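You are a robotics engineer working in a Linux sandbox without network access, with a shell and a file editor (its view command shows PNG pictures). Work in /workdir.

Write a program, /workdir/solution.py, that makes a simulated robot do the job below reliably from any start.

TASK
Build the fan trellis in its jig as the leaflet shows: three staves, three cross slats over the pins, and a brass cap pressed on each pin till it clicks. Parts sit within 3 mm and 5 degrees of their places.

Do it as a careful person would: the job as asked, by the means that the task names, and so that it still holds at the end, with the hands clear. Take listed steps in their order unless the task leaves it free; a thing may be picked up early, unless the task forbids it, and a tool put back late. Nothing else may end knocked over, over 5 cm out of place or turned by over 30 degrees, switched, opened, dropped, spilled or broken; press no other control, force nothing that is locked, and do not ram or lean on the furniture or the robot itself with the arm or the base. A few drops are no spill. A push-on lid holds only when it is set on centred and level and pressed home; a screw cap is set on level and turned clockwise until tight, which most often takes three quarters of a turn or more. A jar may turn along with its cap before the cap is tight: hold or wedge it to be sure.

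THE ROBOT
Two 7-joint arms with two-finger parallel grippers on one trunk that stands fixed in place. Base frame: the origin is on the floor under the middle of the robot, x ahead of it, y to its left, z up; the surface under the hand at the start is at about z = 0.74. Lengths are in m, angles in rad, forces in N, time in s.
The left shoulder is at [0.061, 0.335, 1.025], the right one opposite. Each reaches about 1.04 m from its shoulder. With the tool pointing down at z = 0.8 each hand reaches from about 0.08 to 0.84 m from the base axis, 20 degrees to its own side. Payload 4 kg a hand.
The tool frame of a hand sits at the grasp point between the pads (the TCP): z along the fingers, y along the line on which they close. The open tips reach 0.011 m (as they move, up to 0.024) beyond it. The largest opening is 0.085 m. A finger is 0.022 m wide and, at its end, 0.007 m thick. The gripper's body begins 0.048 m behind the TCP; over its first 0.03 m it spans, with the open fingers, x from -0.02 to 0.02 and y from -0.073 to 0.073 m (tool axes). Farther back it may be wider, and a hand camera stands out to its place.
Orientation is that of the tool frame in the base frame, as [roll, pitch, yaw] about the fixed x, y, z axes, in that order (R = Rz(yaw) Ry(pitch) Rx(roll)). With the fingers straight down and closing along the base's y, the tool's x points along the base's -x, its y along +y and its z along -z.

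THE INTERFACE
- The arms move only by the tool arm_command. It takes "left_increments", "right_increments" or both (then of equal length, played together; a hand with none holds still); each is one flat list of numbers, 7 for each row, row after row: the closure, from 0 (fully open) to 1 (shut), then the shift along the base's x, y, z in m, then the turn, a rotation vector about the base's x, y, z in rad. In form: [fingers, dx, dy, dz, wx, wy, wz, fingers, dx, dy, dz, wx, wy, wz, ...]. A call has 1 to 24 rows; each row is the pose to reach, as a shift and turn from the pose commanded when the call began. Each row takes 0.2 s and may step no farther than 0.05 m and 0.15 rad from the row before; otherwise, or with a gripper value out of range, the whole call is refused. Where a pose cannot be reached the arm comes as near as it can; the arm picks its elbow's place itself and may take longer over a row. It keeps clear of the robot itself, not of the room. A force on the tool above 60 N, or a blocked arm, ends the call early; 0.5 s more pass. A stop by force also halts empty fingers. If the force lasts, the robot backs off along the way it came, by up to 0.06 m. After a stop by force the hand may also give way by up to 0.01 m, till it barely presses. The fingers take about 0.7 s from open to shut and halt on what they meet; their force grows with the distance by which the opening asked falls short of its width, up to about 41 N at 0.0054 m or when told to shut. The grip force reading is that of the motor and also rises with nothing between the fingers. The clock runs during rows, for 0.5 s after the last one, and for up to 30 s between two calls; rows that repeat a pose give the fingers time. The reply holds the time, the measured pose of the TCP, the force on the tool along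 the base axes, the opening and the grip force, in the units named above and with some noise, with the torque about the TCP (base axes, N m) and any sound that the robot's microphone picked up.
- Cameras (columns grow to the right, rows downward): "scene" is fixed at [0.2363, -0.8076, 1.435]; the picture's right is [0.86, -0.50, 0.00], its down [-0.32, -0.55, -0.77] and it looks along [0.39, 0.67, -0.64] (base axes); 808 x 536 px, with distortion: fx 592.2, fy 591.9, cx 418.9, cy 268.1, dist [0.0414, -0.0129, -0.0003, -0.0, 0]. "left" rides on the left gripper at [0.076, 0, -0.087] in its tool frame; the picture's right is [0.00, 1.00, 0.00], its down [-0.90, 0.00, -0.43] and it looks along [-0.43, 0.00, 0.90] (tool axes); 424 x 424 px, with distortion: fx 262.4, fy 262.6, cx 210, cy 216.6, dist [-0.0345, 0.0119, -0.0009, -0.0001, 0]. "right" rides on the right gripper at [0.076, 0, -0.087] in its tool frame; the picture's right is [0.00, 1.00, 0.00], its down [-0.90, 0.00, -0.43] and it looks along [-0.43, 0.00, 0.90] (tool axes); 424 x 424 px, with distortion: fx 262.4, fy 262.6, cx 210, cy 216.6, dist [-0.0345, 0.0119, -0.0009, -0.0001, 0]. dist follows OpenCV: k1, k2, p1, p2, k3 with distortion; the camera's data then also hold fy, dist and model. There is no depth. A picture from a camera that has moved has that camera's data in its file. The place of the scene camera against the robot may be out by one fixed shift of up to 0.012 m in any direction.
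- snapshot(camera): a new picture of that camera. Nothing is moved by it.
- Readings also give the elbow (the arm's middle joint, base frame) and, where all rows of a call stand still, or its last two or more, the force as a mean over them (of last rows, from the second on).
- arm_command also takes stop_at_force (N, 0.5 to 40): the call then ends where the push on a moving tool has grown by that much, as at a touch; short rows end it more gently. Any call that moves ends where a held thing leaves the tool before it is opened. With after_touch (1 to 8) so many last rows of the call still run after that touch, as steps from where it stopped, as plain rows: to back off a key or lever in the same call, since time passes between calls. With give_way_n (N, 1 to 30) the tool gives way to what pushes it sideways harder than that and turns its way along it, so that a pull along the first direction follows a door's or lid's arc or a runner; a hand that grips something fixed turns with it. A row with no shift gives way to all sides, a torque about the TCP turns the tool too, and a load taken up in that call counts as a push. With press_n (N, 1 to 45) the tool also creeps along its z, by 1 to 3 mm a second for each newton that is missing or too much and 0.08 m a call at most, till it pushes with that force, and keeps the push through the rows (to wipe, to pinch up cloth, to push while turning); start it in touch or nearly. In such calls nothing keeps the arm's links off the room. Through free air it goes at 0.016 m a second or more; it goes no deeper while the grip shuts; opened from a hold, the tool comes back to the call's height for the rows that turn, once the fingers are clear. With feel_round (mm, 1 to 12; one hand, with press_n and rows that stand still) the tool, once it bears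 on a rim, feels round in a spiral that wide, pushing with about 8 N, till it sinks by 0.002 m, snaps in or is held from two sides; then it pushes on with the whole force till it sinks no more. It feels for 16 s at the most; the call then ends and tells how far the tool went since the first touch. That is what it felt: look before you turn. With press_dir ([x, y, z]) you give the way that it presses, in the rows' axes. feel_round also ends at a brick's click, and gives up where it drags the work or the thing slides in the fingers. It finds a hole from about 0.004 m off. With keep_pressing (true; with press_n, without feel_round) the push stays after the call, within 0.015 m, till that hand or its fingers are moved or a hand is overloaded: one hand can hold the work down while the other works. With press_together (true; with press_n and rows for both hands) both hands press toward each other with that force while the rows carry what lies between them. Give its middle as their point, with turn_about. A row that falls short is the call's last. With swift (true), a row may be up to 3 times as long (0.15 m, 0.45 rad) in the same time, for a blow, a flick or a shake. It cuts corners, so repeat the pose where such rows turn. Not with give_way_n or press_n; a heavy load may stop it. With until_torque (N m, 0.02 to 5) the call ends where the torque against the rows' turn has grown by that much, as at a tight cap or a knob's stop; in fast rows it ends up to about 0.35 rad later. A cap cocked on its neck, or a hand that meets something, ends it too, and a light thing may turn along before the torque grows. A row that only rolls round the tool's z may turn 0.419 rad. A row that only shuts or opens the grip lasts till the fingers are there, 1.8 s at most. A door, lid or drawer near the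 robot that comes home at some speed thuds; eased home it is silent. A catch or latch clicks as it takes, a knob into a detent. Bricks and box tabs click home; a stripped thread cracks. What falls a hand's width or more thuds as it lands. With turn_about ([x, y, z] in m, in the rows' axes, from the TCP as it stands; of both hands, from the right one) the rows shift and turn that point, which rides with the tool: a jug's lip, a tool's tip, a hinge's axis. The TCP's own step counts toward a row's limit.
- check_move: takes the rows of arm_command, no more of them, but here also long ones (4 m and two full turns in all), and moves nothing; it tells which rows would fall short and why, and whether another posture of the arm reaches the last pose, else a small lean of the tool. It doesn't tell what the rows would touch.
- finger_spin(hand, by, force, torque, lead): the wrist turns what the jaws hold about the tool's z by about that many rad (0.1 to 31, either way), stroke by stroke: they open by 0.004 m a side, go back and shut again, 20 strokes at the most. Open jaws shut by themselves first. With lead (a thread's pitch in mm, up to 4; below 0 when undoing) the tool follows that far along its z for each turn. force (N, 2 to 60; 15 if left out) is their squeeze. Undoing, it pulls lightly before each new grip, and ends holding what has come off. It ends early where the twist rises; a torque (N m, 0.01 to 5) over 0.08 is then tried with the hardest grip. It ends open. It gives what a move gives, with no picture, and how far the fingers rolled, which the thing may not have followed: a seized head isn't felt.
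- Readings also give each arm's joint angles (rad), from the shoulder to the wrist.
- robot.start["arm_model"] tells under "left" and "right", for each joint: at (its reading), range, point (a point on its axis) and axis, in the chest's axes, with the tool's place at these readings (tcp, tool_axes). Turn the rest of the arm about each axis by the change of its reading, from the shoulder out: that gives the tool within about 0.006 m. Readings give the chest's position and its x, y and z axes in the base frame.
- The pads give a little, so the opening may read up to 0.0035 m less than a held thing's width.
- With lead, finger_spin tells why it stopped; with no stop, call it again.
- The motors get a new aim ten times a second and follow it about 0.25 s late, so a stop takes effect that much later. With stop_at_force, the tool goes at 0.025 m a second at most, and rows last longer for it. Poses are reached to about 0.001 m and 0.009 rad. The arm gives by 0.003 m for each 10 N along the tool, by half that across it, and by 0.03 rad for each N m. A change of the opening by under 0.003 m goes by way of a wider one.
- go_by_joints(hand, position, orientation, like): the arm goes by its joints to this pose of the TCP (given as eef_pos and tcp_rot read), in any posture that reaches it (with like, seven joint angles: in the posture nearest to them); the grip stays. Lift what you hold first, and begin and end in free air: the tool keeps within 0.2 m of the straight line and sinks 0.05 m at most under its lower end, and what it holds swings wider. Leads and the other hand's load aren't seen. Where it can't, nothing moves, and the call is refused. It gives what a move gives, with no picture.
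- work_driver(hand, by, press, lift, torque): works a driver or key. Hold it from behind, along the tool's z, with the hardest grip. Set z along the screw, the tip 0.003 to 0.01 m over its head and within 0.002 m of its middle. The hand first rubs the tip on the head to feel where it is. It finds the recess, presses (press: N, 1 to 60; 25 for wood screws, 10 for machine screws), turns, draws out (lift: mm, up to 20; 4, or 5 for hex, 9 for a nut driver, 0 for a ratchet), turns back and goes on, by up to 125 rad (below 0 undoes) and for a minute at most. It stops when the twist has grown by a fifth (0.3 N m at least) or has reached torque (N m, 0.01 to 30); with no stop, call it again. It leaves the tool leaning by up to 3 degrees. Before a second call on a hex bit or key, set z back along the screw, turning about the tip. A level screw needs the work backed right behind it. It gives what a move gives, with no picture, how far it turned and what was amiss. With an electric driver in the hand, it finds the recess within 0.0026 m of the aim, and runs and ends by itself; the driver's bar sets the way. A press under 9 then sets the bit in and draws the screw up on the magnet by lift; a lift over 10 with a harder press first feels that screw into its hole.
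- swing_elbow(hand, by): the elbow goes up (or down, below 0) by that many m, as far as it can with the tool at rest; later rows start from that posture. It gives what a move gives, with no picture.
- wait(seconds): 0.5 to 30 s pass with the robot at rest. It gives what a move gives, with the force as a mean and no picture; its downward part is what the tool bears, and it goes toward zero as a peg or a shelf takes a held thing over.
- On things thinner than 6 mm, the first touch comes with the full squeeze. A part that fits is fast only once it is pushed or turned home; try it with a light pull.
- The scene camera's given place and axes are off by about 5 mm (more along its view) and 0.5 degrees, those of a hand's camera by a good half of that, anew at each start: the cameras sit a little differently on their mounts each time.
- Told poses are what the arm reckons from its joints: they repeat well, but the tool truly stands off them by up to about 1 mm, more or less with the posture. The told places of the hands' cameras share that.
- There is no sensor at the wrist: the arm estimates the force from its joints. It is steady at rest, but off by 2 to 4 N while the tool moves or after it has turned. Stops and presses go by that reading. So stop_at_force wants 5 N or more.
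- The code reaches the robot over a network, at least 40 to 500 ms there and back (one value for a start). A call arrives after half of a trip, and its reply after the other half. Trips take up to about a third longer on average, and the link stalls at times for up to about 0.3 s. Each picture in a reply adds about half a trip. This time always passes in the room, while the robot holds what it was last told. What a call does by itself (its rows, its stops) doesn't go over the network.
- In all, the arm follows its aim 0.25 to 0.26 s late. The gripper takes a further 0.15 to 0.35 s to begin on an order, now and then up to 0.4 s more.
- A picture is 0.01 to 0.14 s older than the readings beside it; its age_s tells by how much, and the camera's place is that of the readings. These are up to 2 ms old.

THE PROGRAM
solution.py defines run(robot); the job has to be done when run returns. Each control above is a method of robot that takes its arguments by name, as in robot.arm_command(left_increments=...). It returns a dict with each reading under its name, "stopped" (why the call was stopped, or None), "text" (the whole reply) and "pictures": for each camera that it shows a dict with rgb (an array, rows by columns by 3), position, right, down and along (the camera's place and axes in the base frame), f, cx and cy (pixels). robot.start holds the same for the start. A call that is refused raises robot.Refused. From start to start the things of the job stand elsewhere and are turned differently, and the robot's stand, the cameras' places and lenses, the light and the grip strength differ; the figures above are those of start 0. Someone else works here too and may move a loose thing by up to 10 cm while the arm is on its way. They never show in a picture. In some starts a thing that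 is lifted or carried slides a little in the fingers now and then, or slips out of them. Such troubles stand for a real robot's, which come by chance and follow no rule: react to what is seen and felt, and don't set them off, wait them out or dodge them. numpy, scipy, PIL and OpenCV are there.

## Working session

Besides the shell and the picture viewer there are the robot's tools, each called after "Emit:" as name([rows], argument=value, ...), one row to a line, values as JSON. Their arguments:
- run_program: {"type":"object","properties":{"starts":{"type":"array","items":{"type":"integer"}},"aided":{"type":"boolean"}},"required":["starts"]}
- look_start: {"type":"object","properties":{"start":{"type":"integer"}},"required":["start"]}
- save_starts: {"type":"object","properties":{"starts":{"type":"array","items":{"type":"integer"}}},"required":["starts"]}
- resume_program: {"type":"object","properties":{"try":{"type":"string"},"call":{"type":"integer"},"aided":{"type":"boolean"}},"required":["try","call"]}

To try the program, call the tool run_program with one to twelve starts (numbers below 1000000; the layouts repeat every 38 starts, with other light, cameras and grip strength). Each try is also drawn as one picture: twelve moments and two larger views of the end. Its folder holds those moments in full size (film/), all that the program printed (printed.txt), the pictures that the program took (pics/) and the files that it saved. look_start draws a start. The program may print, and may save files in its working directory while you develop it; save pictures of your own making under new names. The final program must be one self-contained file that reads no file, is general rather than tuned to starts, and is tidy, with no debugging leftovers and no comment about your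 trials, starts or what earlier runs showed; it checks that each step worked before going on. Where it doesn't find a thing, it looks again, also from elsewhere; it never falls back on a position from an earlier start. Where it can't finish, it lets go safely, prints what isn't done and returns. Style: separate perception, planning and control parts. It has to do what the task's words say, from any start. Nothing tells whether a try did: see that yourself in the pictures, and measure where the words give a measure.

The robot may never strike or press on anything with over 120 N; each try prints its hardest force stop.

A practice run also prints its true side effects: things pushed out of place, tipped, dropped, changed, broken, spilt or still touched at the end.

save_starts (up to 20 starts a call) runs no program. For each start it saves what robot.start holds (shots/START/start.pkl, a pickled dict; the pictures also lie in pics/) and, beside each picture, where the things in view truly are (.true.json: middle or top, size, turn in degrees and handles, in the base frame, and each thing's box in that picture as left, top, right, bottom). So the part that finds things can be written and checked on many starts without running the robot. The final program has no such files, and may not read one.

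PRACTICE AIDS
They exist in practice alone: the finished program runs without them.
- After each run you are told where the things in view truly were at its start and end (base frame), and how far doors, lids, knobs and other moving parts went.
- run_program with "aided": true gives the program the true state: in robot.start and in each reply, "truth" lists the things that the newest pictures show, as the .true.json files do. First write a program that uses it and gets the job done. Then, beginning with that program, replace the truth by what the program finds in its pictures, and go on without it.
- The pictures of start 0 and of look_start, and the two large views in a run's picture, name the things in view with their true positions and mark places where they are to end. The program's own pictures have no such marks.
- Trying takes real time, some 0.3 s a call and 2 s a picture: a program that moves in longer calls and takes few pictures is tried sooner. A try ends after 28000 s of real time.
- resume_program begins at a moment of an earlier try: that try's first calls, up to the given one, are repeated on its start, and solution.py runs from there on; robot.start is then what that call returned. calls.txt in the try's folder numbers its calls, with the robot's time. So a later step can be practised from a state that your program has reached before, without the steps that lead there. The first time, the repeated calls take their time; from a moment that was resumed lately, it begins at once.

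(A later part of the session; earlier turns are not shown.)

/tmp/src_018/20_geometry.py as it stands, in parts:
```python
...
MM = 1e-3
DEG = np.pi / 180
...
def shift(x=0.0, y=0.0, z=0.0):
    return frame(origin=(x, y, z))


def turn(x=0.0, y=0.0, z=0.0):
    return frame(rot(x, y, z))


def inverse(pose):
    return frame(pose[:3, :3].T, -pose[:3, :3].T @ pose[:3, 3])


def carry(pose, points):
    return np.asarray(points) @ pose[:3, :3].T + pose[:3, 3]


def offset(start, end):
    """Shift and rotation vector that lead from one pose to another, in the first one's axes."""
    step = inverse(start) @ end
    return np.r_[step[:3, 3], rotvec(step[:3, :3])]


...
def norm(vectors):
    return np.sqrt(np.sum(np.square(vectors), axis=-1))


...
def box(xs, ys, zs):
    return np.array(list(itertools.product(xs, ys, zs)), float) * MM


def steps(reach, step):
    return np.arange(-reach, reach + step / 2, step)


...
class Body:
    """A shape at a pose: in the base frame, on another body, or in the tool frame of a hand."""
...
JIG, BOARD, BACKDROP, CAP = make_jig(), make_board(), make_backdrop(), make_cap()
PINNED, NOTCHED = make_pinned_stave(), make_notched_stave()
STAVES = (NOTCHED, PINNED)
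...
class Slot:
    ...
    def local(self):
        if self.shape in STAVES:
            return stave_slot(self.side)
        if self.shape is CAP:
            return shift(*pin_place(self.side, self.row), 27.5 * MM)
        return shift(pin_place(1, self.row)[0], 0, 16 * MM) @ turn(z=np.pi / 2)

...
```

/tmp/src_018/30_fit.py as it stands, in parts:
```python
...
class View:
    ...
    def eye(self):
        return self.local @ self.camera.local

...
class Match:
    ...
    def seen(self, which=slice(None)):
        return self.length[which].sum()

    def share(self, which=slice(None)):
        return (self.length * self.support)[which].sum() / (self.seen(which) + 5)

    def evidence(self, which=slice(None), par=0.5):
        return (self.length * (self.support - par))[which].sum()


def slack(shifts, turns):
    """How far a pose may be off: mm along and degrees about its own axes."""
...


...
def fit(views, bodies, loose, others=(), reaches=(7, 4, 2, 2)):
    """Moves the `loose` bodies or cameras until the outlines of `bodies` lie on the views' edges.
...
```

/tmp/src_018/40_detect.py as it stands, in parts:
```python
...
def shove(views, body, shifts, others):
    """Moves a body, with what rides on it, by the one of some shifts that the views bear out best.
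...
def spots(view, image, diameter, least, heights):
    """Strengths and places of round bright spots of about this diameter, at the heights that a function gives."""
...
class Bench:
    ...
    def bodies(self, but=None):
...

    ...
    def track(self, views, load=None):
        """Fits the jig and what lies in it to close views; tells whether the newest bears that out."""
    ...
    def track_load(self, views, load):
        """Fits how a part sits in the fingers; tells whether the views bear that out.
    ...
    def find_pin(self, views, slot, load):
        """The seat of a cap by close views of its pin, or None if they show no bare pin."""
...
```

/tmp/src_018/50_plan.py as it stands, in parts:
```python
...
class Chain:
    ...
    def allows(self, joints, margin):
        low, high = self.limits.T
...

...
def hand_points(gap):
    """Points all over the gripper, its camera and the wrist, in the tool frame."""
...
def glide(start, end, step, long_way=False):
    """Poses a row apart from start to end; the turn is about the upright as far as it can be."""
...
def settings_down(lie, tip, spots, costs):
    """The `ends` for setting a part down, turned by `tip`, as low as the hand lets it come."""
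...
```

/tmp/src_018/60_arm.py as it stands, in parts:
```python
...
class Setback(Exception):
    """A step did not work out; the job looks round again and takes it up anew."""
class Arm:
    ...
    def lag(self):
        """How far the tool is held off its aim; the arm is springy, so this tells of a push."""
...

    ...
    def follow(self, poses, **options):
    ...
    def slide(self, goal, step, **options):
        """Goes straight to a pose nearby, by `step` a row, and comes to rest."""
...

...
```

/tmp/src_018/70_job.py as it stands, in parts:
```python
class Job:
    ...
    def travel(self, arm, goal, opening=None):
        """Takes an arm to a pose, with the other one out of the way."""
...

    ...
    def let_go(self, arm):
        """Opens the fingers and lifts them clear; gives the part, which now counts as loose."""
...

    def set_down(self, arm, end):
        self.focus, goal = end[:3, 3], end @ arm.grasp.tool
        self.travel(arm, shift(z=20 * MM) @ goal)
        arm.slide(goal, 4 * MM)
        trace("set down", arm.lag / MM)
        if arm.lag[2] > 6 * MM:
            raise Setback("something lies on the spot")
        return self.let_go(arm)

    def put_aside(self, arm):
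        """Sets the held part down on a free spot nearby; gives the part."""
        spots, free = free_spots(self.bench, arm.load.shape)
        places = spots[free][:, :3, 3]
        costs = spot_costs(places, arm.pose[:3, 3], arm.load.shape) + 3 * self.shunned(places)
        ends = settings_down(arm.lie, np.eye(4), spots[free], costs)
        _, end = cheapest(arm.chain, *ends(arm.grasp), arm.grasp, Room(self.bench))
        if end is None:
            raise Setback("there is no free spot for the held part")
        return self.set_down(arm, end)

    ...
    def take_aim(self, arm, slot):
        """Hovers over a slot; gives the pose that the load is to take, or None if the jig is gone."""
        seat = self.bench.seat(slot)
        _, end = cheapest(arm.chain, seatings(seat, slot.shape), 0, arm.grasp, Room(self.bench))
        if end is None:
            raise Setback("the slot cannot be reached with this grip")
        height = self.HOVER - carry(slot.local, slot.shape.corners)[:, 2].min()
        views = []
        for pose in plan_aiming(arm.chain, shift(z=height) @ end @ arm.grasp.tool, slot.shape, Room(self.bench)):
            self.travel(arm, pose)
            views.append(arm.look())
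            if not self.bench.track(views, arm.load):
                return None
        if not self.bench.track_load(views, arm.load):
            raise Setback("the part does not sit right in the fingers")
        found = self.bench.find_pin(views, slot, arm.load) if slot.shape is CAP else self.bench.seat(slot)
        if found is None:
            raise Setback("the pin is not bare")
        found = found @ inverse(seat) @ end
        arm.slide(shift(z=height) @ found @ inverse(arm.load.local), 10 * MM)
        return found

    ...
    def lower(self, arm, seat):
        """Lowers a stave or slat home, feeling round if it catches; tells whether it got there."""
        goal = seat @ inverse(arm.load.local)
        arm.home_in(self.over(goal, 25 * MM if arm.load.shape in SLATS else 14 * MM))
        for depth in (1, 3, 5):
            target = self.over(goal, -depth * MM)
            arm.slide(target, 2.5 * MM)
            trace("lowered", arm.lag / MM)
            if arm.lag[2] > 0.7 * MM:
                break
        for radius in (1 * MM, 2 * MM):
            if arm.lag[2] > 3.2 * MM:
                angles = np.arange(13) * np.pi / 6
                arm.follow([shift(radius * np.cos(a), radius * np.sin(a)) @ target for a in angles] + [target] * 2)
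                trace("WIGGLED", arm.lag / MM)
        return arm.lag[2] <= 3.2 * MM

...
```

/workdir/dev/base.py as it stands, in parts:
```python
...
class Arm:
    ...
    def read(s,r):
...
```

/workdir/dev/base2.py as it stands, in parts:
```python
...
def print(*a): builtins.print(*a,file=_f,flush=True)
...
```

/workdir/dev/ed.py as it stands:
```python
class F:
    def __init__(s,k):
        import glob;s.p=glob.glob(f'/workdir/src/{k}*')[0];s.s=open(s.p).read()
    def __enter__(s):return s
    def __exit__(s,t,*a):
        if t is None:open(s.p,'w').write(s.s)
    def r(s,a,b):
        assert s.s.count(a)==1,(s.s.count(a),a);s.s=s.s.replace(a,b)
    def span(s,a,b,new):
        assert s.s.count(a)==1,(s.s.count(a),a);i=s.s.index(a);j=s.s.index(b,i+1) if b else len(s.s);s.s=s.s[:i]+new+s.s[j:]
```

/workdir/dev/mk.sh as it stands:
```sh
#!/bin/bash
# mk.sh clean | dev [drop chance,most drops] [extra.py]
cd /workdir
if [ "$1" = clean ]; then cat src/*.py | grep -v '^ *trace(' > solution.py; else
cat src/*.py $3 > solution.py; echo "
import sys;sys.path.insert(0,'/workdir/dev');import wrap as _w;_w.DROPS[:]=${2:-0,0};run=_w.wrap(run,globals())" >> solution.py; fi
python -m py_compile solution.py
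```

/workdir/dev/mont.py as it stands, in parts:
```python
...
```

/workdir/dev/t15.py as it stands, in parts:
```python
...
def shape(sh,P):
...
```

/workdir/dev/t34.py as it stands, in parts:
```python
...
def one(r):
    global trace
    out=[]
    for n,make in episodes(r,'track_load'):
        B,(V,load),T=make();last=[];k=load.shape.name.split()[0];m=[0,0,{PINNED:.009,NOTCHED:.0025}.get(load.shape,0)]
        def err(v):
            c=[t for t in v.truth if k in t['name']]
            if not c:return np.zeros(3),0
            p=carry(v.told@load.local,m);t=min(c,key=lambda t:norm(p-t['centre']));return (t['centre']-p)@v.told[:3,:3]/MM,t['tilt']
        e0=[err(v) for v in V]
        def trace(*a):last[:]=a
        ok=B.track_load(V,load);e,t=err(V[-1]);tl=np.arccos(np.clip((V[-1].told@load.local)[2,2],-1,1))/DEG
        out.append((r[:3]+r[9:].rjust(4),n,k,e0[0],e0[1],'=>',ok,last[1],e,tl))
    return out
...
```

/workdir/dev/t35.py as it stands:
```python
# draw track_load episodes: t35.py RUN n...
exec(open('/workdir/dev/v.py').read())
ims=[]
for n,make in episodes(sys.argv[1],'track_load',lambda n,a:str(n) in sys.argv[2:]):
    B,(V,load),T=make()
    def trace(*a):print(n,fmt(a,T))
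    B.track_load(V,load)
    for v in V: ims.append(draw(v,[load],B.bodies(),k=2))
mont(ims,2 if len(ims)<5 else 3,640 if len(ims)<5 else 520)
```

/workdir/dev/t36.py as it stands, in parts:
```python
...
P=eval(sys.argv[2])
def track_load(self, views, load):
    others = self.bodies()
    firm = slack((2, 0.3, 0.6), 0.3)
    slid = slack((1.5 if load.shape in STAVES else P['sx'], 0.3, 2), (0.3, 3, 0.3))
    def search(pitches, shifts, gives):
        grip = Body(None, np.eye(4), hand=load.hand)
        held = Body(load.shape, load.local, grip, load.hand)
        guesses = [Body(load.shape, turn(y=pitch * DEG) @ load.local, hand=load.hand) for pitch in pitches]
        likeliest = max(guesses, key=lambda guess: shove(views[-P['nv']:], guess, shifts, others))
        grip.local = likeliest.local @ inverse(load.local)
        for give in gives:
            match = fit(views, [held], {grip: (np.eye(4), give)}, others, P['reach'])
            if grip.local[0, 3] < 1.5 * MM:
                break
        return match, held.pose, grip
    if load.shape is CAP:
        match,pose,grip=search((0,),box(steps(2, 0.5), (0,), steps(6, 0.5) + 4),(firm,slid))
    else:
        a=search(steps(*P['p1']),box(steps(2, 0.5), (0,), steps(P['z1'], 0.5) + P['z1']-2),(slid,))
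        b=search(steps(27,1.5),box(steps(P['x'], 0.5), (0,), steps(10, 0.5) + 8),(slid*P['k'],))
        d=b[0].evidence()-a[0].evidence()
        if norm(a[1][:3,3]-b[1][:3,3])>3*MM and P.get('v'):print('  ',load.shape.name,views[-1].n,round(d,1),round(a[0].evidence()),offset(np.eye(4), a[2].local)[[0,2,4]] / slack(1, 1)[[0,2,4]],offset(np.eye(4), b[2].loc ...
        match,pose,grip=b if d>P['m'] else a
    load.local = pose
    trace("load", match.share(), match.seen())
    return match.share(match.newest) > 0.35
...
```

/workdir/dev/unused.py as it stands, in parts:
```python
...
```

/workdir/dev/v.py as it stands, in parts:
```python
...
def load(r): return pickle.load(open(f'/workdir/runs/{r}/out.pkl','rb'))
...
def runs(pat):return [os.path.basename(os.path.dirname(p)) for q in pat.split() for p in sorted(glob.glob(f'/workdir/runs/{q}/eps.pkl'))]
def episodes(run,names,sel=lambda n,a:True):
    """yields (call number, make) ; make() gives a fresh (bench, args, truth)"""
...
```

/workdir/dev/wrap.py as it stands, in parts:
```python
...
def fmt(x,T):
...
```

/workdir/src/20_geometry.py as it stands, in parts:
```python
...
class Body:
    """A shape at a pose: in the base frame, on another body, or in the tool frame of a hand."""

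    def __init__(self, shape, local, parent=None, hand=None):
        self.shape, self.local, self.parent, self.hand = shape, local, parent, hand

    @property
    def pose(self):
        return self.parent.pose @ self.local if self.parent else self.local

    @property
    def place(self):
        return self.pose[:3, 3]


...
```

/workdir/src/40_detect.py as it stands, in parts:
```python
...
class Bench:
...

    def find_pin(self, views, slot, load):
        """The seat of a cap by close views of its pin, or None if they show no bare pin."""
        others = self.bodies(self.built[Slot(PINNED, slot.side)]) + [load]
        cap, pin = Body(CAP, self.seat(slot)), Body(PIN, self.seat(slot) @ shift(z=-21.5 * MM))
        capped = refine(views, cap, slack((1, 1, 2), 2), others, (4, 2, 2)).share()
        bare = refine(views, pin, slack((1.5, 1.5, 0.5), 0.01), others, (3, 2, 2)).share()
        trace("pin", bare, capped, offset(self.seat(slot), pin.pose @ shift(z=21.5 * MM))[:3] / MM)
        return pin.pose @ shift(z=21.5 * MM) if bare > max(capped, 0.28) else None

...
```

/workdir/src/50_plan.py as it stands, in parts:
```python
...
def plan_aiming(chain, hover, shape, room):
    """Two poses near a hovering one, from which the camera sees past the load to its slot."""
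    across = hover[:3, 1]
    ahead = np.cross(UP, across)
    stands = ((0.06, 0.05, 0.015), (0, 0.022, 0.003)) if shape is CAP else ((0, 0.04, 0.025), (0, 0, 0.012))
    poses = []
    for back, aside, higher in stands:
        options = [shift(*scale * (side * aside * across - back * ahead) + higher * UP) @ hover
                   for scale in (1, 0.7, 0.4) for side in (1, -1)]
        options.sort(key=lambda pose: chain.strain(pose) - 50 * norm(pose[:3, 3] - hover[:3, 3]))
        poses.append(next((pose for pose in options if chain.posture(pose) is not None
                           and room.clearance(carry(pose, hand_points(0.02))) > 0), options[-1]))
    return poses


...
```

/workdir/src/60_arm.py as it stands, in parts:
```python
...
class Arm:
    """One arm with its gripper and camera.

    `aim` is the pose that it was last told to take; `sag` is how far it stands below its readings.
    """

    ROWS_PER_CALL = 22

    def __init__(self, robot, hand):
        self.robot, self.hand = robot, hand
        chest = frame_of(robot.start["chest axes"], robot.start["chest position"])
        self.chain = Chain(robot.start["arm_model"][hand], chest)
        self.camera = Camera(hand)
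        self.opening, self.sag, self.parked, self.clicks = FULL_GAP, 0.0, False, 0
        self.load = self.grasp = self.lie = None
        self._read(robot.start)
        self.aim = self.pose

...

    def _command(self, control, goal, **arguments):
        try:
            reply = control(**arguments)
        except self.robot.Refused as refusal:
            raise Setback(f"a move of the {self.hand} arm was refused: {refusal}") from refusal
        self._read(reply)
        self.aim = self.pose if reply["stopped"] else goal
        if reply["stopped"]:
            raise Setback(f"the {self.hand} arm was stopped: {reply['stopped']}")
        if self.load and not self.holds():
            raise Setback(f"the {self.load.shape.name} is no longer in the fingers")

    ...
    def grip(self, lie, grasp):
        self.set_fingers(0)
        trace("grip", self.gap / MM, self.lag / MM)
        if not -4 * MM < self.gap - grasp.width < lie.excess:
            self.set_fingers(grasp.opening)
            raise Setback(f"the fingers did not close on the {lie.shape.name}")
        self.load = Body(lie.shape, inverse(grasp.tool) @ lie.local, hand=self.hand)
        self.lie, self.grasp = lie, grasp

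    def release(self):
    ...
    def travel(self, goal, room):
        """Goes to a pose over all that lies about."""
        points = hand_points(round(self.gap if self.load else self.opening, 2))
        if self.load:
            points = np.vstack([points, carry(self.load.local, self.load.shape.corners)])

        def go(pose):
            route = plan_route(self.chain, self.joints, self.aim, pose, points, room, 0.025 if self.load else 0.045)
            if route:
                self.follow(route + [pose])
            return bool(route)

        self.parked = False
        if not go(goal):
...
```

```bash
cd /workdir; grep -c lowered runs/01[0-48]_*/log.txt runs/009*/log.txt | awk -F: '{s+=$2} END {print s}'; grep -B1 WIGGLED runs/01[0-48]_*/log.txt runs/009*/log.txt | cut -c6-100; grep -h "set down" runs/01[0-48]_*/log.txt | awk '{print $NF}' | tr -d ']' | sort -n | awk '{a[NR]=$1} END {print NR, a[1], a[int(NR/2)], a[int(NR*.8)], a[int(NR*.9)], a[NR]}'; sed -n '/^def make_stave/,/^SLOTS/p' src/20_geometry.py | head -90
```

```text
418
010_start20/log.txt-[88 184s] lowered [-0.3 0.0 3.2]
010_start20/log.txt:[89 187s] WIGGLED [-0.3 -0.2 1.1]

010_start3/log.txt-[262 530s] lowered [0.3 1.8 9.1]
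010_start3/log.txt:[263 534s] WIGGLED [0.5 2.2 8.6]
010_start3/log.txt:[264 538s] WIGGLED [0.6 2.1 8.5]

010_start3/log.txt-[274 552s] lowered [0.9 1.4 9.1]
010_start3/log.txt:[275 556s] WIGGLED [1.0 1.9 8.3]
010_start3/log.txt:[276 560s] WIGGLED [1.2 2.1 8.2]

010_start3/log.txt-[283 571s] lowered [-0.3 0.5 9.4]
010_start3/log.txt:[284 574s] WIGGLED [-0.3 0.7 9.4]
010_start3/log.txt:[285 578s] WIGGLED [-0.2 0.8 9.4]

010_start3/log.txt-[337 675s] lowered [0.8 1.7 9.2]
010_start3/log.txt:[338 679s] WIGGLED [0.8 1.8 8.5]
010_start3/log.txt:[339 683s] WIGGLED [1.0 2.0 8.2]

010_start3/log.txt-[349 697s] lowered [0.2 1.3 8.9]
010_start3/log.txt:[350 701s] WIGGLED [0.6 1.9 8.2]
010_start3/log.txt:[351 705s] WIGGLED [0.6 2.0 8.1]

010_start3/log.txt-[360 718s] lowered [0.3 0.7 8.3]
010_start3/log.txt:[361 722s] WIGGLED [0.4 0.8 8.3]
010_start3/log.txt:[362 726s] WIGGLED [1.2 1.7 8.1]

010_start3/log.txt-[413 822s] lowered [0.6 1.8 7.6]
010_start3/log.txt:[414 826s] WIGGLED [1.1 2.2 7.6]
010_start3/log.txt:[415 829s] WIGGLED [1.3 1.8 7.2]

010_start3/log.txt-[425 844s] lowered [0.5 1.7 9.3]
010_start3/log.txt:[426 847s] WIGGLED [0.5 2.0 8.4]
010_start3/log.txt:[427 851s] WIGGLED [0.5 2.3 7.9]

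010_start3/log.txt-[434 862s] lowered [-0.1 0.8 8.8]
010_start3/log.txt:[435 866s] WIGGLED [0.4 1.4 7.7]
010_start3/log.txt:[436 870s] WIGGLED [0.3 1.6 7.3]

010_start5/log.txt-[59 139s] lowered [0.0 -0.0 4.8]
010_start5/log.txt:[60 143s] WIGGLED [0.3 -0.2 2.4]

011_start10/log.txt-[473 1037s] lowered [0.7 0.6 5.8]
011_start10/log.txt:[474 1041s] WIGGLED [1.1 0.8 5.6]
011_start10/log.txt:[475 1044s] WIGGLED [1.3 0.8 5.5]

013_start49/log.txt-[161 340s] lowered [0.1 -0.4 3.5]
013_start49/log.txt:[162 344s] WIGGLED [0.9 -0.2 3.3]
013_start49/log.txt:[163 348s] WIGGLED [1.4 -0.4 3.2]

014_start61/log.txt-[564 1107s] lowered [1.1 -0.2 5.0]
014_start61/log.txt:[565 1111s] WIGGLED [1.3 -0.1 5.0]
014_start61/log.txt:[566 1114s] WIGGLED [1.2 -0.3 5.0]

014_start62/log.txt-[60 149s] lowered [0.0 -0.2 3.5]
014_start62/log.txt:[61 152s] WIGGLED [0.0 -0.5 1.0]

014_start67/log.txt-[59 142s] lowered [0.3 -0.4 3.5]
014_start67/log.txt:[60 145s] WIGGLED [-0.2 -0.3 1.0]

018_start123/log.txt-[124 268s] lowered [0.3 0.5 3.4]
018_start123/log.txt:[125 272s] WIGGLED [0.7 0.2 3.4]
018_start123/log.txt:[126 276s] WIGGLED [0.6 -0.3 3.5]

018_start154/log.txt-[192 380s] lowered [1.1 1.3 23.0]
018_start154/log.txt:[193 383s] WIGGLED [1.7 1.9 22.9]
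018_start154/log.txt:[194 387s] WIGGLED [2.3 1.9 22.8]

018_start154/log.txt-[205 401s] lowered [0.2 0.7 7.4]
018_start154/log.txt:[206 405s] WIGGLED [0.4 0.8 7.4]
018_start154/log.txt:[207 408s] WIGGLED [0.5 0.8 7.4]

018_start154/log.txt-[216 421s] lowered [0.4 0.6 3.7]
018_start154/log.txt:[217 424s] WIGGLED [0.6 0.6 3.6]
018_start154/log.txt:[218 428s] WIGGLED [1.1 0.4 3.4]
138 -0.6 0.9 2.1 3.0 11.0grep: runs/009*/log.txt: No such file or directory
grep: runs/009*/log.txt: No such file or directory
```

```bash
cd /workdir; python - <<'E'
exec(open('/workdir/dev/ed.py').read())
with F('40') as f:
    f.span('    def track_load(self, views, load):','    def find_pin(','''    def track_load(self, views, load, gripped):
        """Fits how a part sits in the fingers; tells whether the views bear that out.

        It sits much as it was `gripped`, unless it has slid down the fingers and tipped between them.
        """
        others, grip = self.bodies(), Body(None, np.eye(4), hand=load.hand)
        held = Body(load.shape, gripped, grip, load.hand)
        firm = slack((2, 0.3, 0.6), 0.3)
        slid = slack((1.5 if load.shape in STAVES else 0.6, 0.3, 2), (0.3, 3, 0.3))
        pitches, along, down = ((0,), 2, 6) if load.shape is CAP else (steps(27, 1.5), 8, 10)
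        guesses = [Body(load.shape, turn(y=pitch * DEG) @ gripped, hand=load.hand) for pitch in pitches]
        shifts = box(steps(along, 0.5), (0,), steps(down, 0.5) + 2 * down / 3)
        likeliest = max(guesses, key=lambda guess: shove(views[-1:], guess, shifts, others))
        grip.local = likeliest.local @ inverse(gripped)
        if norm(likeliest.place - gripped[:3, 3]) > 8 * MM:
            slid *= (3, 1, 3, 1, 3, 1)
        for give in (firm, slid) if load.shape is CAP else (slid,):
            match = fit(views, [held], {grip: (np.eye(4), give)}, others, (5, 3, 2, 2))
            if grip.local[0, 3] < 1.5 * MM:
                break
        load.local = held.pose
        trace("load", match.share(), match.seen(), offset(np.eye(4), grip.local) / slack(1, 1), Body(load.shape, views[-1].told @ load.local))
        return match.share(match.newest) > 0.35

''')
E
sed -i 's/ok=B.track_load(V,load);/ok=B.track_load(V,load,(G+[load.local])[0]);/; s/B,(V,load),T=make()/B,(V,load,*G),T=make()/' dev/t34.py; sed -i 's/B.track_load(V,load)/B.track_load(V,load,(G+[load.local])[0])/; s/B,(V,load),T=make()/B,(V,load,*G),T=make()/' dev/t35.py
time python dev/t34.py '010_* 011_* 013_* 014_* 018_*' 2>&1 | cut -c1-170 | grep -v '^010   3'
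```

```text
617
010  20 58 notched [0.1 0.3 -0.1] 0 [-0.2 -0.7 0.6] 0 => True 0.77 [1.3 -1.0 -3.7] 1.20
010   4 237 short [-2.9 0.4 9.5] 13 [-3.1 0.1 8.3] 11 => True 0.68 [-0.2 0.1 -0.9] 11.1
010   5 104 pinned [0.3 -0.2 6.7] 2 [0.2 -0.1 6.9] 2 => True 0.79 [0.2 -0.1 0.1] 0.58
011  14 55 notched [-0.8 -0.0 4.1] 0 [-1.2 0.5 4.3] 0 => True 0.80 [0.3 0.5 0.9] 0.11
011   8 558 pinned [0.9 0.5 5.1] 1 [0.2 0.5 5.3] 0 => True 0.82 [1.2 0.6 0.7] 1.29
011   8 600 short [-1.4 0.4 10.0] 13 [-1.8 -0.1 10.1] 13 => True 0.80 [-0.2 -0.1 -0.3] 12.8
013  39 115 pinned [-0.5 0.2 0.0] 0 [-0.6 -0.1 0.2] 0 => True 0.69 [1.0 -0.1 -2.9] 0.62
013  46 757 cap [-0.5 -0.1 -4.9] 0 [-0.1 0.8 -4.8] 0 => True 0.82 [5.3 0.7 -4.2] 0.13
013  48 55 notched [-0.9 -0.7 0.9] 0 [-0.7 -0.1 0.8] 0 => True 0.77 [0.2 -0.1 -3.5] 1.12
013  52 80 pinned [-3.1 0.1 8.9] 4 [-2.9 0.1 9.2] 4 => True 0.75 [-0.6 0.2 1.0] 4.84
013  57 599 cap [0.5 -1.3 3.9] 1 [0.2 -1.1 4.0] 0 => True 0.78 [-1.1 -0.9 3.8] 0.23
014  59 504 cap [-2.5 -1.2 4.2] 1 [-2.4 -1.7 5.3] 1 => True 0.85 [-2.6 -1.7 2.4] 0.44
014  71 227 medium [-1.0 -1.3 0.4] 0 [-0.9 -0.8 1.2] 0 => True 0.74 [-0.5 -0.8 2.9] 0.57
014  78 117 pinned [-0.9 -0.5 5.6] 2 [-1.6 0.1 5.7] 2 => True 0.85 [-0.6 -0.0 0.1] 2.32
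018 154 163 pinned [0.7 -0.2 7.5] 0 [1.2 -0.0 7.6] 1 => True 0.86 [1.5 -0.0 -0.2] 1.69
018 154 188 short [-3.5 -0.2 13.1] 20 [-3.5 -0.2 13.1] 19 => True 0.73 [0.8 -0.1 0.4] 19
018 154 199 short [-2.9 -0.9 11.6] 11 [-2.6 -0.4 12.5] 11 => True 0.63 [-2.8 -0.1 12.7] 0.49
018 154 211 short [-1.3 -0.6 7.3] 0 [-1.0 -0.4 7.1] 1 => True 0.75 [-0.5 0.2 3.9] 0.69
cap 276 [0.55 0.62 0.67 0.79] [1.01 1.7  2.18]
short 58 [0.59 0.63 0.65 0.74] [1.2  1.94 3.07]
medium 54 [0.56 0.63 0.66 0.75] [1.08 2.19 2.85]
long 63 [0.58 0.64 0.67 0.75] [1.5  2.58 7.44]
pinned 111 [0.62 0.69 0.72 0.79] [0.99 1.79 2.52]
notched 55 [0.72 0.77 0.78 0.84] [0.96 1.59 2.77]
real	2m28.213s
user	4m40.754s
sys	0m9.046s
```

```bash
cd /workdir; python - <<'E'
exec(open('/workdir/dev/ed.py').read())
with F('60') as f:
    f.r('''    `aim` is the pose that it was last told to take; `sag` is how far it stands below its readings.
''','''    `aim` is the pose that it was last told to take; `sag` is how far it stands below its readings.
    `balked` is where its load last touched down too early, if it did.
''')
    f.r("        self.load = self.grasp = self.lie = None\n","        self.load = self.grasp = self.lie = self.balked = None\n")
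    f.r('''    def _command(self, control''','''    @property
    def gripped(self):
        """The load's pose in the tool frame as the fingers closed on it."""
        return inverse(self.grasp.tool) @ self.lie.local

    def _command(self, control''')
    f.r('''        self.load = Body(lie.shape, inverse(grasp.tool) @ lie.local, hand=self.hand)
        self.lie, self.grasp = lie, grasp
''','''        self.lie, self.grasp, self.balked = lie, grasp, None
        self.load = Body(lie.shape, self.gripped, hand=self.hand)
''')
    f.r('''        """Goes to a pose over all that lies about."""
        points = hand_points(round(self.gap if self.load else self.opening, 2))
        if self.load:
            points = np.vstack([points, carry(self.load.local, self.load.shape.corners)])
''','''        """Goes to a pose over all that lies about, with room for a long load to slide down unseen."""
        points = hand_points(round(self.gap if self.load else self.opening, 2))
        if self.load:
            sliding = shift(z=0 if self.load.shape is CAP else 12 * MM)
            points = np.vstack([points, carry(sliding @ self.load.local, self.load.shape.corners)])
''')
with F('50') as f:
    f.r("((0, 0.04, 0.025), (0, 0, 0.012))","((0, 0.04, 0.035), (0, 0, 0.025))")
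with F('70') as f:
    f.span("    def set_down(self, arm, end):","    def put_aside(",'''    def set_down(self, arm, end):
        """Sets the held part down; if it touches early here as it did elsewhere, it merely hangs low."""
        self.focus, goal = end[:3, 3], end @ arm.grasp.tool
        self.travel(arm, shift(z=self.HOVER) @ goal)
        above = shift(z=20 * MM) @ goal
        arm.follow(glide(arm.aim, above, 6 * MM) + glide(above, goal, 4 * MM) + [goal])
        trace("set down", arm.lag / MM)
        if arm.lag[2] > 6 * MM and arm.balked is None:
            arm.balked = end[:3, 3]
            raise Setback("the part touches down too early")
        return self.let_go(arm)

''')
    f.r('''        ends = settings_down(arm.lie, np.eye(4), spots[free], costs)
''','''        if arm.balked is not None:
            costs += 3 * (norm(places - arm.balked) < 0.12)
        ends = settings_down(arm.lie, np.eye(4), spots[free], costs)
''')
    f.r("self.bench.track_load(views, arm.load):","self.bench.track_load(views, arm.load, arm.gripped):")
    f.r('''        arm.slide(shift(z=height) @ found @ inverse(arm.load.local), 10 * MM)
''','''        goal = found @ inverse(arm.load.local)
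        if not arm.chain.allows(arm.chain.track(goal, arm.joints), 0.03):
            raise Setback("the slot cannot be reached as the part now sits in the fingers")
        arm.slide(shift(z=height) @ goal, 10 * MM)
''')
    f.r('''            if arm.lag[2] > 3.2 * MM:
                angles''','''            if 3.2 * MM < arm.lag[2] < 8 * MM:
                angles''')
    f.r("feeling round if it catches;","feeling round if it catches lightly;")
E
grep -n "def let_go" -A8 src/70_job.py
python - <<'E'
exec(open('/workdir/dev/v.py').read())
G=None
for n,make in episodes('018_start154','track_load',lambda n,a:n in(188,199,211)):
    B,(V,load),T=make();G=load.local if G is None else G
    def trace(*a):print(n,fmt(a,T))
    B.track_load(V,load,G)
E
```

```text
252:    def let_go(self, arm):
253-        """Opens the fingers and lifts them clear; gives the part, which now counts as loose."""
254-        part = Body(arm.load.shape, arm.pose @ arm.load.local)
255-        self.bench.loose.append(part)
256-        arm.release()
257-        arm.rise(self.HOVER)
258-        return part
259-
260-    def set_down(self, arm, end):
188 load 0.73 709 [-8.9 -0.1 6.5 0.1 18.9 -0.0] <short e[0.2 -0.8 0.1] t19/19>
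199 load 0.60 610 [-2.8 -0.3 -3.7 -0.0 13.7 0.3] <short e[-0.9 1.7 7.2] t14/11>
211 load 0.75 450 [-1.2 -0.2 -1.7 0.1 -1.0 -0.1] <short e[-0.2 -0.8 3.7] t1/1>
```

```bash
cd /workdir; python - <<'E'
exec(open('/workdir/dev/v.py').read())
G=None;ims=[]
for n,make in episodes('018_start154','track_load',lambda n,a:n in(188,199,211)):
    B,(V,load),T=make();G=load.local if G is None else G
    if n==188:continue
    others=B.bodies();R=[]
    shifts = box(steps(8, 0.5), (0,), steps(10, 0.5) + 20 / 3)
    for p in steps(27,1.5):
        g=Body(load.shape, turn(y=p * DEG) @ G, hand=load.hand);c=shove(V[-1:],g,shifts,others);R.append((c,p,g))
    for c,p,g in sorted(R,key=lambda r:-r[0])[:6]:
        grip=Body(None,g.local@inverse(G),hand=load.hand);held=Body(load.shape,G,grip,load.hand);d=(g.place-G[:3,3])/MM
        m=fit(V,[held],{grip:(np.eye(4),slack((1.8,.3,6),(.3,9,.3)))},others,(5,3,2,2))
        print(n,round(c),p,d,round(m.evidence()),round(m.share(),2),fmt(Body(load.shape,V[-1].told@held.pose),T))
E
```

```text
199 103 10.5 [-3.69  0.    6.3 ] 181 0.8 <short e[-0.7 -0.6 1.0] t10/11>
199 98 12.0 [-2.81  0.    4.78] 181 0.8 <short e[-0.7 -0.6 1.0] t10/11>
199 97 9.0 [-4.56  0.    7.81] 180 0.8 <short e[-0.7 -0.6 1.0] t10/11>
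199 87 7.5 [-4.92  0.    7.81] 180 0.8 <short e[-0.7 -0.6 1.0] t10/11>
199 83 4.5 [-2.09  0.   -1.22] 120 0.71 <short e[-0.7 -0.7 3.7] t9/11>
199 82 6.0 [-2.26  0.   -0.21] 124 0.72 <short e[-0.7 -0.7 3.7] t9/11>
211 97 1.5 [-2.71  0.    2.21] 121 0.75 <short e[-0.2 -0.8 1.0] t1/1>
211 96 3.0 [-2.91  0.    2.25] 122 0.75 <short e[-0.2 -0.8 1.0] t1/1>
211 93 0.0 [-3.    0.    2.17] 122 0.75 <short e[-0.2 -0.8 1.0] t1/1>
211 92 4.5 [-2.59  0.    2.28] 121 0.75 <short e[-0.2 -0.8 0.9] t1/1>
211 89 -3.0 [-2.53  0.    0.06] 122 0.75 <short e[-0.2 -0.8 1.0] t1/1>
211 89 -1.5 [-3.27  0.    2.62] 119 0.75 <short e[-0.2 -0.8 0.9] t1/1>
```

```bash
cd /workdir; cat > dev/t36.py <<'E'
exec(open('/workdir/dev/v.py').read())
from multiprocessing import Pool
def one(r):
    out=[];last=-99
    for n,make in episodes(r,'track_load',lambda n,a:a[1][1]!='cap'):
        B,(V,load,*G_),T=make();k=load.shape.name.split()[0];m=[0,0,{PINNED:.009,NOTCHED:.0025}.get(load.shape,0)]
        if n-last>16:G=load.local
        last=n;others=B.bodies();v=V[-1]
        c=[t for t in v.truth if k in t['name']]
        if not c:continue
        shifts = box(steps(8, 0.5), (0,), steps(10, 0.5) + 20 / 3)
        g=max([Body(load.shape, turn(y=p * DEG) @ G, hand=load.hand) for p in steps(27,1.5)],key=lambda g:shove(V[-1:],g,shifts,others))
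        res=[]
        for s in (1,2,3,5):
            grip=Body(None,g.local@inverse(G),hand=load.hand);held=Body(load.shape,G,grip,load.hand)
            mt=fit(V,[held],{grip:(np.eye(4),slack((s*(1.5 if load.shape in STAVES else .6),.3,2*s),(.3,3*s,.3)))},others,(5,3,2,2))
            p=carry(v.told@held.pose,m);t=min(c,key=lambda t:norm(p-t['centre']));e=(t['centre']-p)/MM
            res.append([mt.evidence(),e@(v.told@held.pose)[:3,0],e[2]])
        out.append((r,n,k,norm(g.place-G[:3,3])/MM,np.array(res)))
    return out
R=sum(Pool(2).map(one,runs(sys.argv[1]),1),[]);pickle.dump(R,open('/tmp/t36.pkl','wb'))
E
python dev/t36.py '010_* 011_* 013_* 014_* 018_*'; python - <<'E'
import pickle,numpy as np
np.set_printoptions(precision=1,suppress=True,linewidth=200)
R=[r for r in pickle.load(open('/tmp/t36.pkl','rb')) if r[0]!='010_start3']
for k in ('short','medium','long','pinned','notched'):
    A=np.array([r[4] for r in R if r[2]==k]);print(k,len(A),'along rms',np.sqrt((A[:,:,1]**2).mean(0)).round(2).tolist(),'max',np.abs(A[:,:,1]).max(0),'z rms',np.sqrt((A[:,:,2]**2).mean(0)).round(2).tolist(),'max',np.abs(A[:,:,2]).max(0))
for r in R:
    if r[3]>5 or r[4][2,0]-r[4][0,0]>6:print(r[0],r[1],r[2],round(r[3],1),r[4][0],r[4][2])
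E
```

```text
short 57 along rms [1.45, 0.68, 0.7, 0.73] max [8.6 2.2 2.2 2.2] z rms [2.28, 1.07, 1.06, 1.21] max [13.1  2.6  3.   3.9]
medium 53 along rms [0.63, 0.63, 0.63, 0.64] max [1.6 1.6 1.6 1.6] z rms [1.13, 1.41, 1.55, 1.63] max [2.9 3.8 4.1 4.3]
long 53 along rms [0.69, 0.8, 0.85, 1.16] max [1.7 1.9 2.4 4.2] z rms [1.29, 1.64, 1.78, 1.86] max [2.3 3.4 4.  4.3]
pinned 109 along rms [0.81, 0.91, 0.95, 0.97] max [2.5 2.6 2.7 2.7] z rms [0.81, 1.02, 1.06, 1.16] max [3.  3.8 3.9 4.1]
notched 54 along rms [0.73, 0.75, 0.78, 0.78] max [1.6 1.7 1.7 1.7] z rms [0.97, 1.0, 1.07, 1.07] max [3.7 3.8 3.9 4. ]
010_start17 120 pinned 3.5 [299.    1.3   0.6] [305.8   1.6   1.1]
010_start2 80 pinned 4.2 [304.    0.6   2. ] [311.    0.8   2.7]
010_start4 213 long 3.3 [251.4  -0.6   1.1] [259.9  -1.2   1.6]
010_start4 237 short 9.0 [114.1   0.2   0.3] [122.7  -0.4   0.8]
010_start5 104 pinned 6.7 [258.1   0.2  -0.1] [268.4   0.5   0.6]
011_start1 79 pinned 8.4 [176.1   1.   -0.2] [169.6   1.2   0.7]
011_start12 211 pinned 4.2 [248.6   0.7   0.4] [263.7   1.3   1.6]
011_start12 349 pinned 5.5 [281.9  -0.1  -0.2] [284.  -0.   0.]
011_start21 368 medium 1.3 [127.5   0.2  -1.9] [135.3   0.1  -2.9]
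011_start8 558 pinned 5.8 [279.8   1.2  -0.7] [285.9   1.6   0.1]
011_start8 600 short 10.0 [140.7   3.3  -3.7] [229.3   0.2   0.2]
013_start40 105 pinned 0.8 [289.1   0.4   0. ] [295.3   1.1   0.8]
013_start44 177 long 1.7 [159.    0.3  -1.7] [167.3   0.4  -3.1]
013_start46 82 pinned 1.9 [324.5   1.4  -0.3] [330.9   1.6  -0.1]
013_start50 80 pinned 1.7 [319.1   0.7  -1.1] [326.1   0.9  -0.8]
013_start52 80 pinned 8.0 [235.8  -0.2  -1.4] [237.3  -0.1  -1.1]
013_start57 128 long 0.3 [146.    0.5  -1.5] [163.8   0.5  -2.9]
013_start57 179 short 1.4 [80.  -1.1 -0.6] [86.9 -1.1 -1.2]
014_start59 146 pinned 0.6 [240.5  -1.6  -0.2] [248.9  -1.8   0. ]
014_start60 103 notched 0.8 [254.9   0.9   0.4] [278.4   0.9   0.3]
014_start61 446 pinned 4.6 [244.8   0.   -0. ] [262.1   0.2   0.6]
014_start62 240 pinned 2.0 [184.8   0.4   1.9] [195.3   0.6   2.2]
014_start67 410 short 1.0 [213.7  -0.8  -0.7] [223.   -1.4  -0.1]
014_start69 220 short 2.2 [105.4  -0.4  -1. ] [114.9  -0.4  -0.1]
014_start73 207 short 2.0 [121.1   0.8   0.9] [139.8   1.    2.6]
014_start78 117 pinned 7.6 [317.   -0.6  -0.1] [317.   -0.6  -0.1]
014_start78 461 short 3.9 [145.4   0.6  -1.4] [156.2   0.8   1. ]
014_start78 512 long 6.6 [240.1   0.9   1.4] [242.3   0.4   0.7]
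018_start120 218 long 3.7 [131.8   0.5  -1.3] [143.3   0.5  -2.4]
018_start122 133 medium 0.8 [87.7 -0.2 -0.1] [98.1 -0.1 -0.6]
018_start123 130 pinned 6.7 [173.9   0.6  -0.2] [171.1   0.7   0.2]
018_start124 156 medium 1.0 [39.1 -0.3 -2.6] [52.1 -0.3 -4.1]
018_start154 163 pinned 13.1 [339.3   1.   -0.9] [333.9   1.5   0.2]
018_start154 188 short 11.5 [-19.9   8.6 -13.1] [168.9  -0.8  -0.1]
018_start154 199 short 7.3 [67.   3.4 -7.2] [180.5  -0.3  -1. ]
018_start154 330 long 5.1 [232.9  -0.7   0.8] [223.6  -1.2   1.5]
```

```bash
cd /workdir; python - <<'E'
exec(open('/workdir/dev/ed.py').read())
with F('40') as f:
    f.span("        others, grip = self.bodies(), Body(None, np.eye(4), hand=load.hand)","            match = fit(views, [held]",'''        others, grip = self.bodies(), Body(None, np.eye(4), hand=load.hand)
        held = Body(load.shape, gripped, grip, load.hand)
        pitches, along, down = ((0,), 2, 6) if load.shape is CAP else (steps(27, 1.5), 8, 10)
        guesses = [Body(load.shape, turn(y=pitch * DEG) @ gripped, hand=load.hand) for pitch in pitches]
        shifts = box(steps(along, 0.5), (0,), steps(down, 0.5) + 2 * down / 3)
        likeliest = max(guesses, key=lambda guess: shove(views[-1:], guess, shifts, others))
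        grip.local = likeliest.local @ inverse(gripped)
        wider = 1 if load.shape is CAP else np.clip(norm(likeliest.place - gripped[:3, 3]) / (2 * MM), 1, 3)
        firm = slack((2, 0.3, 0.6), 0.3)
        slid = slack((1.5 if load.shape in STAVES else 0.6, 0.3, 2), (0.3, 3, 0.3)) * (wider, 1, wider, 1, wider, 1)
        for give in (firm, slid) if load.shape is CAP else (slid,):
''')
E
python dev/t34.py '018_* 011_start8 010_start4' 2>&1 | cut -c1-170 ; dev/mk.sh clean; wc solution.py; python dev/unused.py; awk 'length>120' solution.py | head
```

```text
154
018 154 163 pinned [0.7 -0.2 7.5] 0 [1.2 -0.0 7.6] 1 => True 0.86 [1.5 -0.0 -0.2] 1.69
018 154 188 short [-3.5 -0.2 13.1] 20 [-3.5 -0.2 13.1] 19 => True 0.73 [0.8 -0.1 0.4] 19
018 154 199 short [-2.9 -0.9 11.6] 11 [-2.6 -0.4 12.5] 11 => True 0.64 [-2.9 -0.1 13.0] 0.53
018 154 211 short [-1.3 -0.6 7.3] 0 [-1.0 -0.4 7.1] 1 => True 0.74 [-0.0 0.2 2.5] 0.31
011   8 558 pinned [0.9 0.5 5.1] 1 [0.2 0.5 5.3] 0 => True 0.83 [1.6 0.6 -0.1] 1.36
011   8 600 short [-1.4 0.4 10.0] 13 [-1.8 -0.1 10.1] 13 => True 0.80 [-0.2 -0.1 -0.3] 12.8
010   4 237 short [-2.9 0.4 9.5] 13 [-3.1 0.1 8.3] 11 => True 0.68 [-0.2 0.1 -0.9] 11.1
cap 72 [0.55 0.63 0.66 0.78] [0.97 1.51 1.72]
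short 16 [0.62 0.62 0.63 0.71] [1.26 2.08 8.42]
medium 13 [0.56 0.59 0.63 0.74] [0.83 2.51 2.6 ]
long 13 [0.58 0.61 0.66 0.77] [1.79 2.23 2.27]
pinned 27 [0.68 0.7  0.71 0.79] [0.99 1.73 2.51]
notched 13 [0.72 0.75 0.8  0.84] [0.96 1.59 2.09]
  2310  13994 111741 solution.py
def __str__
parking {'self'}
set() {'_', 'GREY'}
```

Emit:
run_program(starts=[117,154,125,126])

```text
start 117: the program ran to its end; ended at 1030 s after 549 calls; force stops 0; side effects: none; picture: runs/019_start117/film.png
truly, at the start (base frame, m): white trellis jig middle [0.485, 0.046, 0.758], turned 145.0 degrees; pinned stave middle [0.66, 0.265, 0.764], turned 0.0 degrees; pinned stave middle [0.569, 0.365, 0.764], turned 3.0 degrees; notched stave middle [0.66, 0.325, 0.757], turned 0.0 degrees; short cross slat middle [0.703, -0.19, 0.761], turned -90.0 degrees; medium cross slat middle [0.703, -0.245, 0.761], turned -90.0 degrees; long cross slat middle [0.703, -0.3, 0.761], turned -90.0 degrees; brass dome cap middle [0.516, -0.342, 0.756], turned 116.0 degrees; brass dome cap middle [0.788, -0.127, 0.756], turned 26.0 degrees; brass dome cap middle [0.508, -0.419, 0.747], turned 173.0 degrees; brass dome cap middle [0.73, -0.418, 0.747], turned 179.0 degrees; brass dome cap middle [0.615, -0.344, 0.756], turned 38.0 degrees; brass dome cap middle [0.631, -0.379, 0.756], turned -174.0 degrees; trellis kit board middle [0.66, 0.04, 0.748], turned -90.0 degrees
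truly, at the end (base frame, m): white trellis jig middle [0.485, 0.047, 0.758], turned 145.0 degrees; pinned stave middle [0.519, 0.09, 0.777], turned 130.0 degrees; pinned stave middle [0.454, -0.001, 0.774], turned 158.0 degrees; notched stave middle [0.483, 0.048, 0.769], turned 145.0 degrees; short cross slat middle [0.518, 0.022, 0.778], turned -35.0 degrees; medium cross slat middle [0.454, 0.067, 0.775], turned -35.0 degrees; long cross slat middle [0.391, 0.112, 0.773], turned -36.0 degrees; brass dome cap middle [0.416, 0.014, 0.785], turned 167.0 degrees; brass dome cap middle [0.49, -0.016, 0.788], turned -2.0 degrees; brass dome cap middle [0.493, 0.121, 0.788], turned -106.0 degrees; brass dome cap middle [0.441, 0.182, 0.786], turned -125.0 degrees; brass dome cap middle [0.342, 0.043, 0.782], turned 78.0 degrees; brass dome cap middle [0.544, 0.06, 0.791], turned -121.0 degrees; trellis kit board middle [0.66, 0.04, 0.748], turned -90.0 degrees
left pinned stave: the left arm was stopped: stopped in row 8 (left hand): the held thing left the tool; the commanded pose is now the measured one
left cap of the long slat: the cap has been moved
The trellis is built.

start 154: the program ran to its end; ended at 916 s after 484 calls; force stops 0; side effects: none; picture: runs/019_start154/film.png
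truly, at the start (base frame, m): white trellis jig middle [0.579, 0.111, 0.759], turned 6.0 degrees; pinned stave middle [0.66, 0.265, 0.764], turned 0.0 degrees; pinned stave middle [0.615, 0.469, 0.763], turned -43.0 degrees; notched stave middle [0.66, 0.325, 0.757], turned 0.0 degrees; short cross slat middle [0.703, -0.19, 0.761], turned -90.0 degrees; medium cross slat middle [0.703, -0.245, 0.761], turned -90.0 degrees; long cross slat middle [0.703, -0.3, 0.761], turned -90.0 degrees; brass dome cap middle [0.424, -0.188, 0.747], turned 167.0 degrees; brass dome cap middle [0.522, -0.292, 0.756], turned 180.0 degrees; brass dome cap middle [0.809, -0.391, 0.747], turned -41.0 degrees; brass dome cap middle [0.417, -0.268, 0.747], turned 143.0 degrees; brass dome cap middle [0.555, -0.205, 0.756], turned -100.0 degrees; brass dome cap middle [0.445, -0.136, 0.747], turned -151.0 degrees; trellis kit board middle [0.66, 0.04, 0.748], turned -90.0 degrees
truly, at the end (base frame, m): white trellis jig middle [0.579, 0.111, 0.759], turned 6.0 degrees; pinned stave middle [0.571, 0.167, 0.776], turned 19.0 degrees; pinned stave middle [0.582, 0.055, 0.776], turned -8.0 degrees; notched stave middle [0.582, 0.111, 0.769], turned 6.0 degrees; short cross slat middle [0.538, 0.107, 0.777], turned 6.0 degrees; medium cross slat middle [0.615, 0.115, 0.777], turned 6.0 degrees; long cross slat middle [0.693, 0.122, 0.777], turned 6.0 degrees; brass dome cap middle [0.543, 0.061, 0.789], turned -155.0 degrees; brass dome cap middle [0.622, 0.049, 0.789], turned 137.0 degrees; brass dome cap middle [0.684, 0.206, 0.789], turned 98.0 degrees; brass dome cap middle [0.701, 0.037, 0.789], turned 159.0 degrees; brass dome cap middle [0.609, 0.18, 0.789], turned -63.0 degrees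; brass dome cap middle [0.533, 0.153, 0.789], turned -135.0 degrees; trellis kit board middle [0.66, 0.04, 0.748], turned -90.0 degrees
long slat: the right arm was stopped: stopped in row 9 (right hand): the held thing left the tool; the commanded pose is now the measured one
The trellis is built.

start 125: the program ran to its end; ended at 701 s after 385 calls; force stops 0; side effects: none; picture: runs/019_start125/film.png
truly, at the start (base frame, m): white trellis jig middle [0.625, 0.04, 0.759], turned -90.0 degrees; pinned stave middle [0.66, 0.265, 0.764], turned 0.0 degrees; pinned stave middle [0.687, 0.342, 0.764], turned 169.0 degrees; notched stave middle [0.628, 0.435, 0.757], turned 178.0 degrees; short cross slat middle [0.703, -0.19, 0.761], turned -90.0 degrees; medium cross slat middle [0.703, -0.245, 0.761], turned -90.0 degrees; long cross slat middle [0.703, -0.3, 0.761], turned -90.0 degrees; brass dome cap middle [0.769, -0.08, 0.756], turned -158.0 degrees; brass dome cap middle [0.451, -0.233, 0.747], turned 129.0 degrees; brass dome cap middle [0.572, -0.156, 0.756], turned 52.0 degrees; brass dome cap middle [0.422, -0.344, 0.747], turned 37.0 degrees; brass dome cap middle [0.612, -0.395, 0.747], turned 71.0 degrees; brass dome cap middle [0.554, -0.398, 0.747], turned 138.0 degrees; trellis kit board middle [0.66, 0.04, 0.748], turned -90.0 degrees
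truly, at the end (base frame, m): white trellis jig middle [0.625, 0.04, 0.759], turned -90.0 degrees; pinned stave middle [0.682, 0.042, 0.776], turned -76.0 degrees; pinned stave middle [0.569, 0.042, 0.776], turned -104.0 degrees; notched stave middle [0.626, 0.039, 0.769], turned -90.0 degrees; short cross slat middle [0.626, 0.082, 0.777], turned -90.0 degrees; medium cross slat middle [0.626, 0.004, 0.777], turned -90.0 degrees; long cross slat middle [0.626, -0.074, 0.777], turned -90.0 degrees; brass dome cap middle [0.672, 0.081, 0.789], turned -116.0 degrees; brass dome cap middle [0.71, -0.074, 0.789], turned -145.0 degrees; brass dome cap middle [0.691, 0.003, 0.789], turned -1.0 degrees; brass dome cap middle [0.579, 0.081, 0.789], turned 66.0 degrees; brass dome cap middle [0.541, -0.074, 0.789], turned 179.0 degrees; brass dome cap middle [0.56, 0.004, 0.789], turned -96.0 degrees; trellis kit board middle [0.66, 0.04, 0.748], turned -90.0 degrees
The trellis is built.

start 126: the program ran to its end; ended at 921 s after 443 calls; force stops 0; side effects: none; picture: runs/019_start126/film.png
truly, at the start (base frame, m): white trellis jig middle [0.566, 0.1, 0.759], turned 19.0 degrees; pinned stave middle [0.71, 0.315, 0.764], turned 0.0 degrees; pinned stave middle [0.71, 0.435, 0.764], turned 0.0 degrees; notched stave middle [0.605, 0.371, 0.757], turned 10.0 degrees; short cross slat middle [0.752, -0.14, 0.761], turned -90.0 degrees; medium cross slat middle [0.752, -0.195, 0.761], turned -90.0 degrees; long cross slat middle [0.752, -0.25, 0.761], turned -90.0 degrees; brass dome cap middle [0.552, -0.202, 0.756], turned -161.0 degrees; brass dome cap middle [0.532, -0.266, 0.747], turned -102.0 degrees; brass dome cap middle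 [0.674, -0.348, 0.747], turned -4.0 degrees; brass dome cap middle [0.819, -0.29, 0.756], turned -28.0 degrees; brass dome cap middle [0.824, -0.042, 0.756], turned 55.0 degrees; brass dome cap middle [0.582, -0.107, 0.756], turned -105.0 degrees; trellis kit board middle [0.71, 0.09, 0.748], turned -90.0 degrees
truly, at the end (base frame, m): white trellis jig middle [0.567, 0.101, 0.759], turned 19.0 degrees; pinned stave middle [0.547, 0.153, 0.776], turned 33.0 degrees; pinned stave middle [0.584, 0.046, 0.776], turned 5.0 degrees; notched stave middle [0.569, 0.101, 0.769], turned 19.0 degrees; short cross slat middle [0.529, 0.087, 0.777], turned 19.0 degrees; medium cross slat middle [0.602, 0.113, 0.777], turned 19.0 degrees; long cross slat middle [0.675, 0.138, 0.777], turned -161.0 degrees; brass dome cap middle [0.544, 0.043, 0.789], turned -118.0 degrees; brass dome cap middle [0.623, 0.05, 0.789], turned 143.0 degrees; brass dome cap middle [0.648, 0.218, 0.789], turned -64.0 degrees; brass dome cap middle [0.703, 0.057, 0.789], turned 9.0 degrees; brass dome cap middle [0.58, 0.175, 0.789], turned 74.0 degrees; brass dome cap middle [0.513, 0.131, 0.789], turned -87.0 degrees; trellis kit board middle [0.71, 0.09, 0.748], turned -90.0 degrees
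The trellis is built.
```

```bash
cd /workdir; ls runs/019_start117 runs/019_start117/film | head -40; cat runs/019_start117/printed.txt | tail -3; cp solution.py dev/fallback_019.py
```

```text
runs/019_start117:
calls.txt
film
film.png
pics
printed.txt
solution.py

runs/019_start117/film:
00_0s.png
01_38s.png
02_61s.png
03_126s.png
04_183s.png
05_261s.png
06_329s.png
07_459s.png
08_638s.png
09_830s.png
10_922s.png
11_1030s.png
left pinned stave: the left arm was stopped: stopped in row 8 (left hand): the held thing left the tool; the commanded pose is now the measured one
left cap of the long slat: the cap has been moved
The trellis is built.
```

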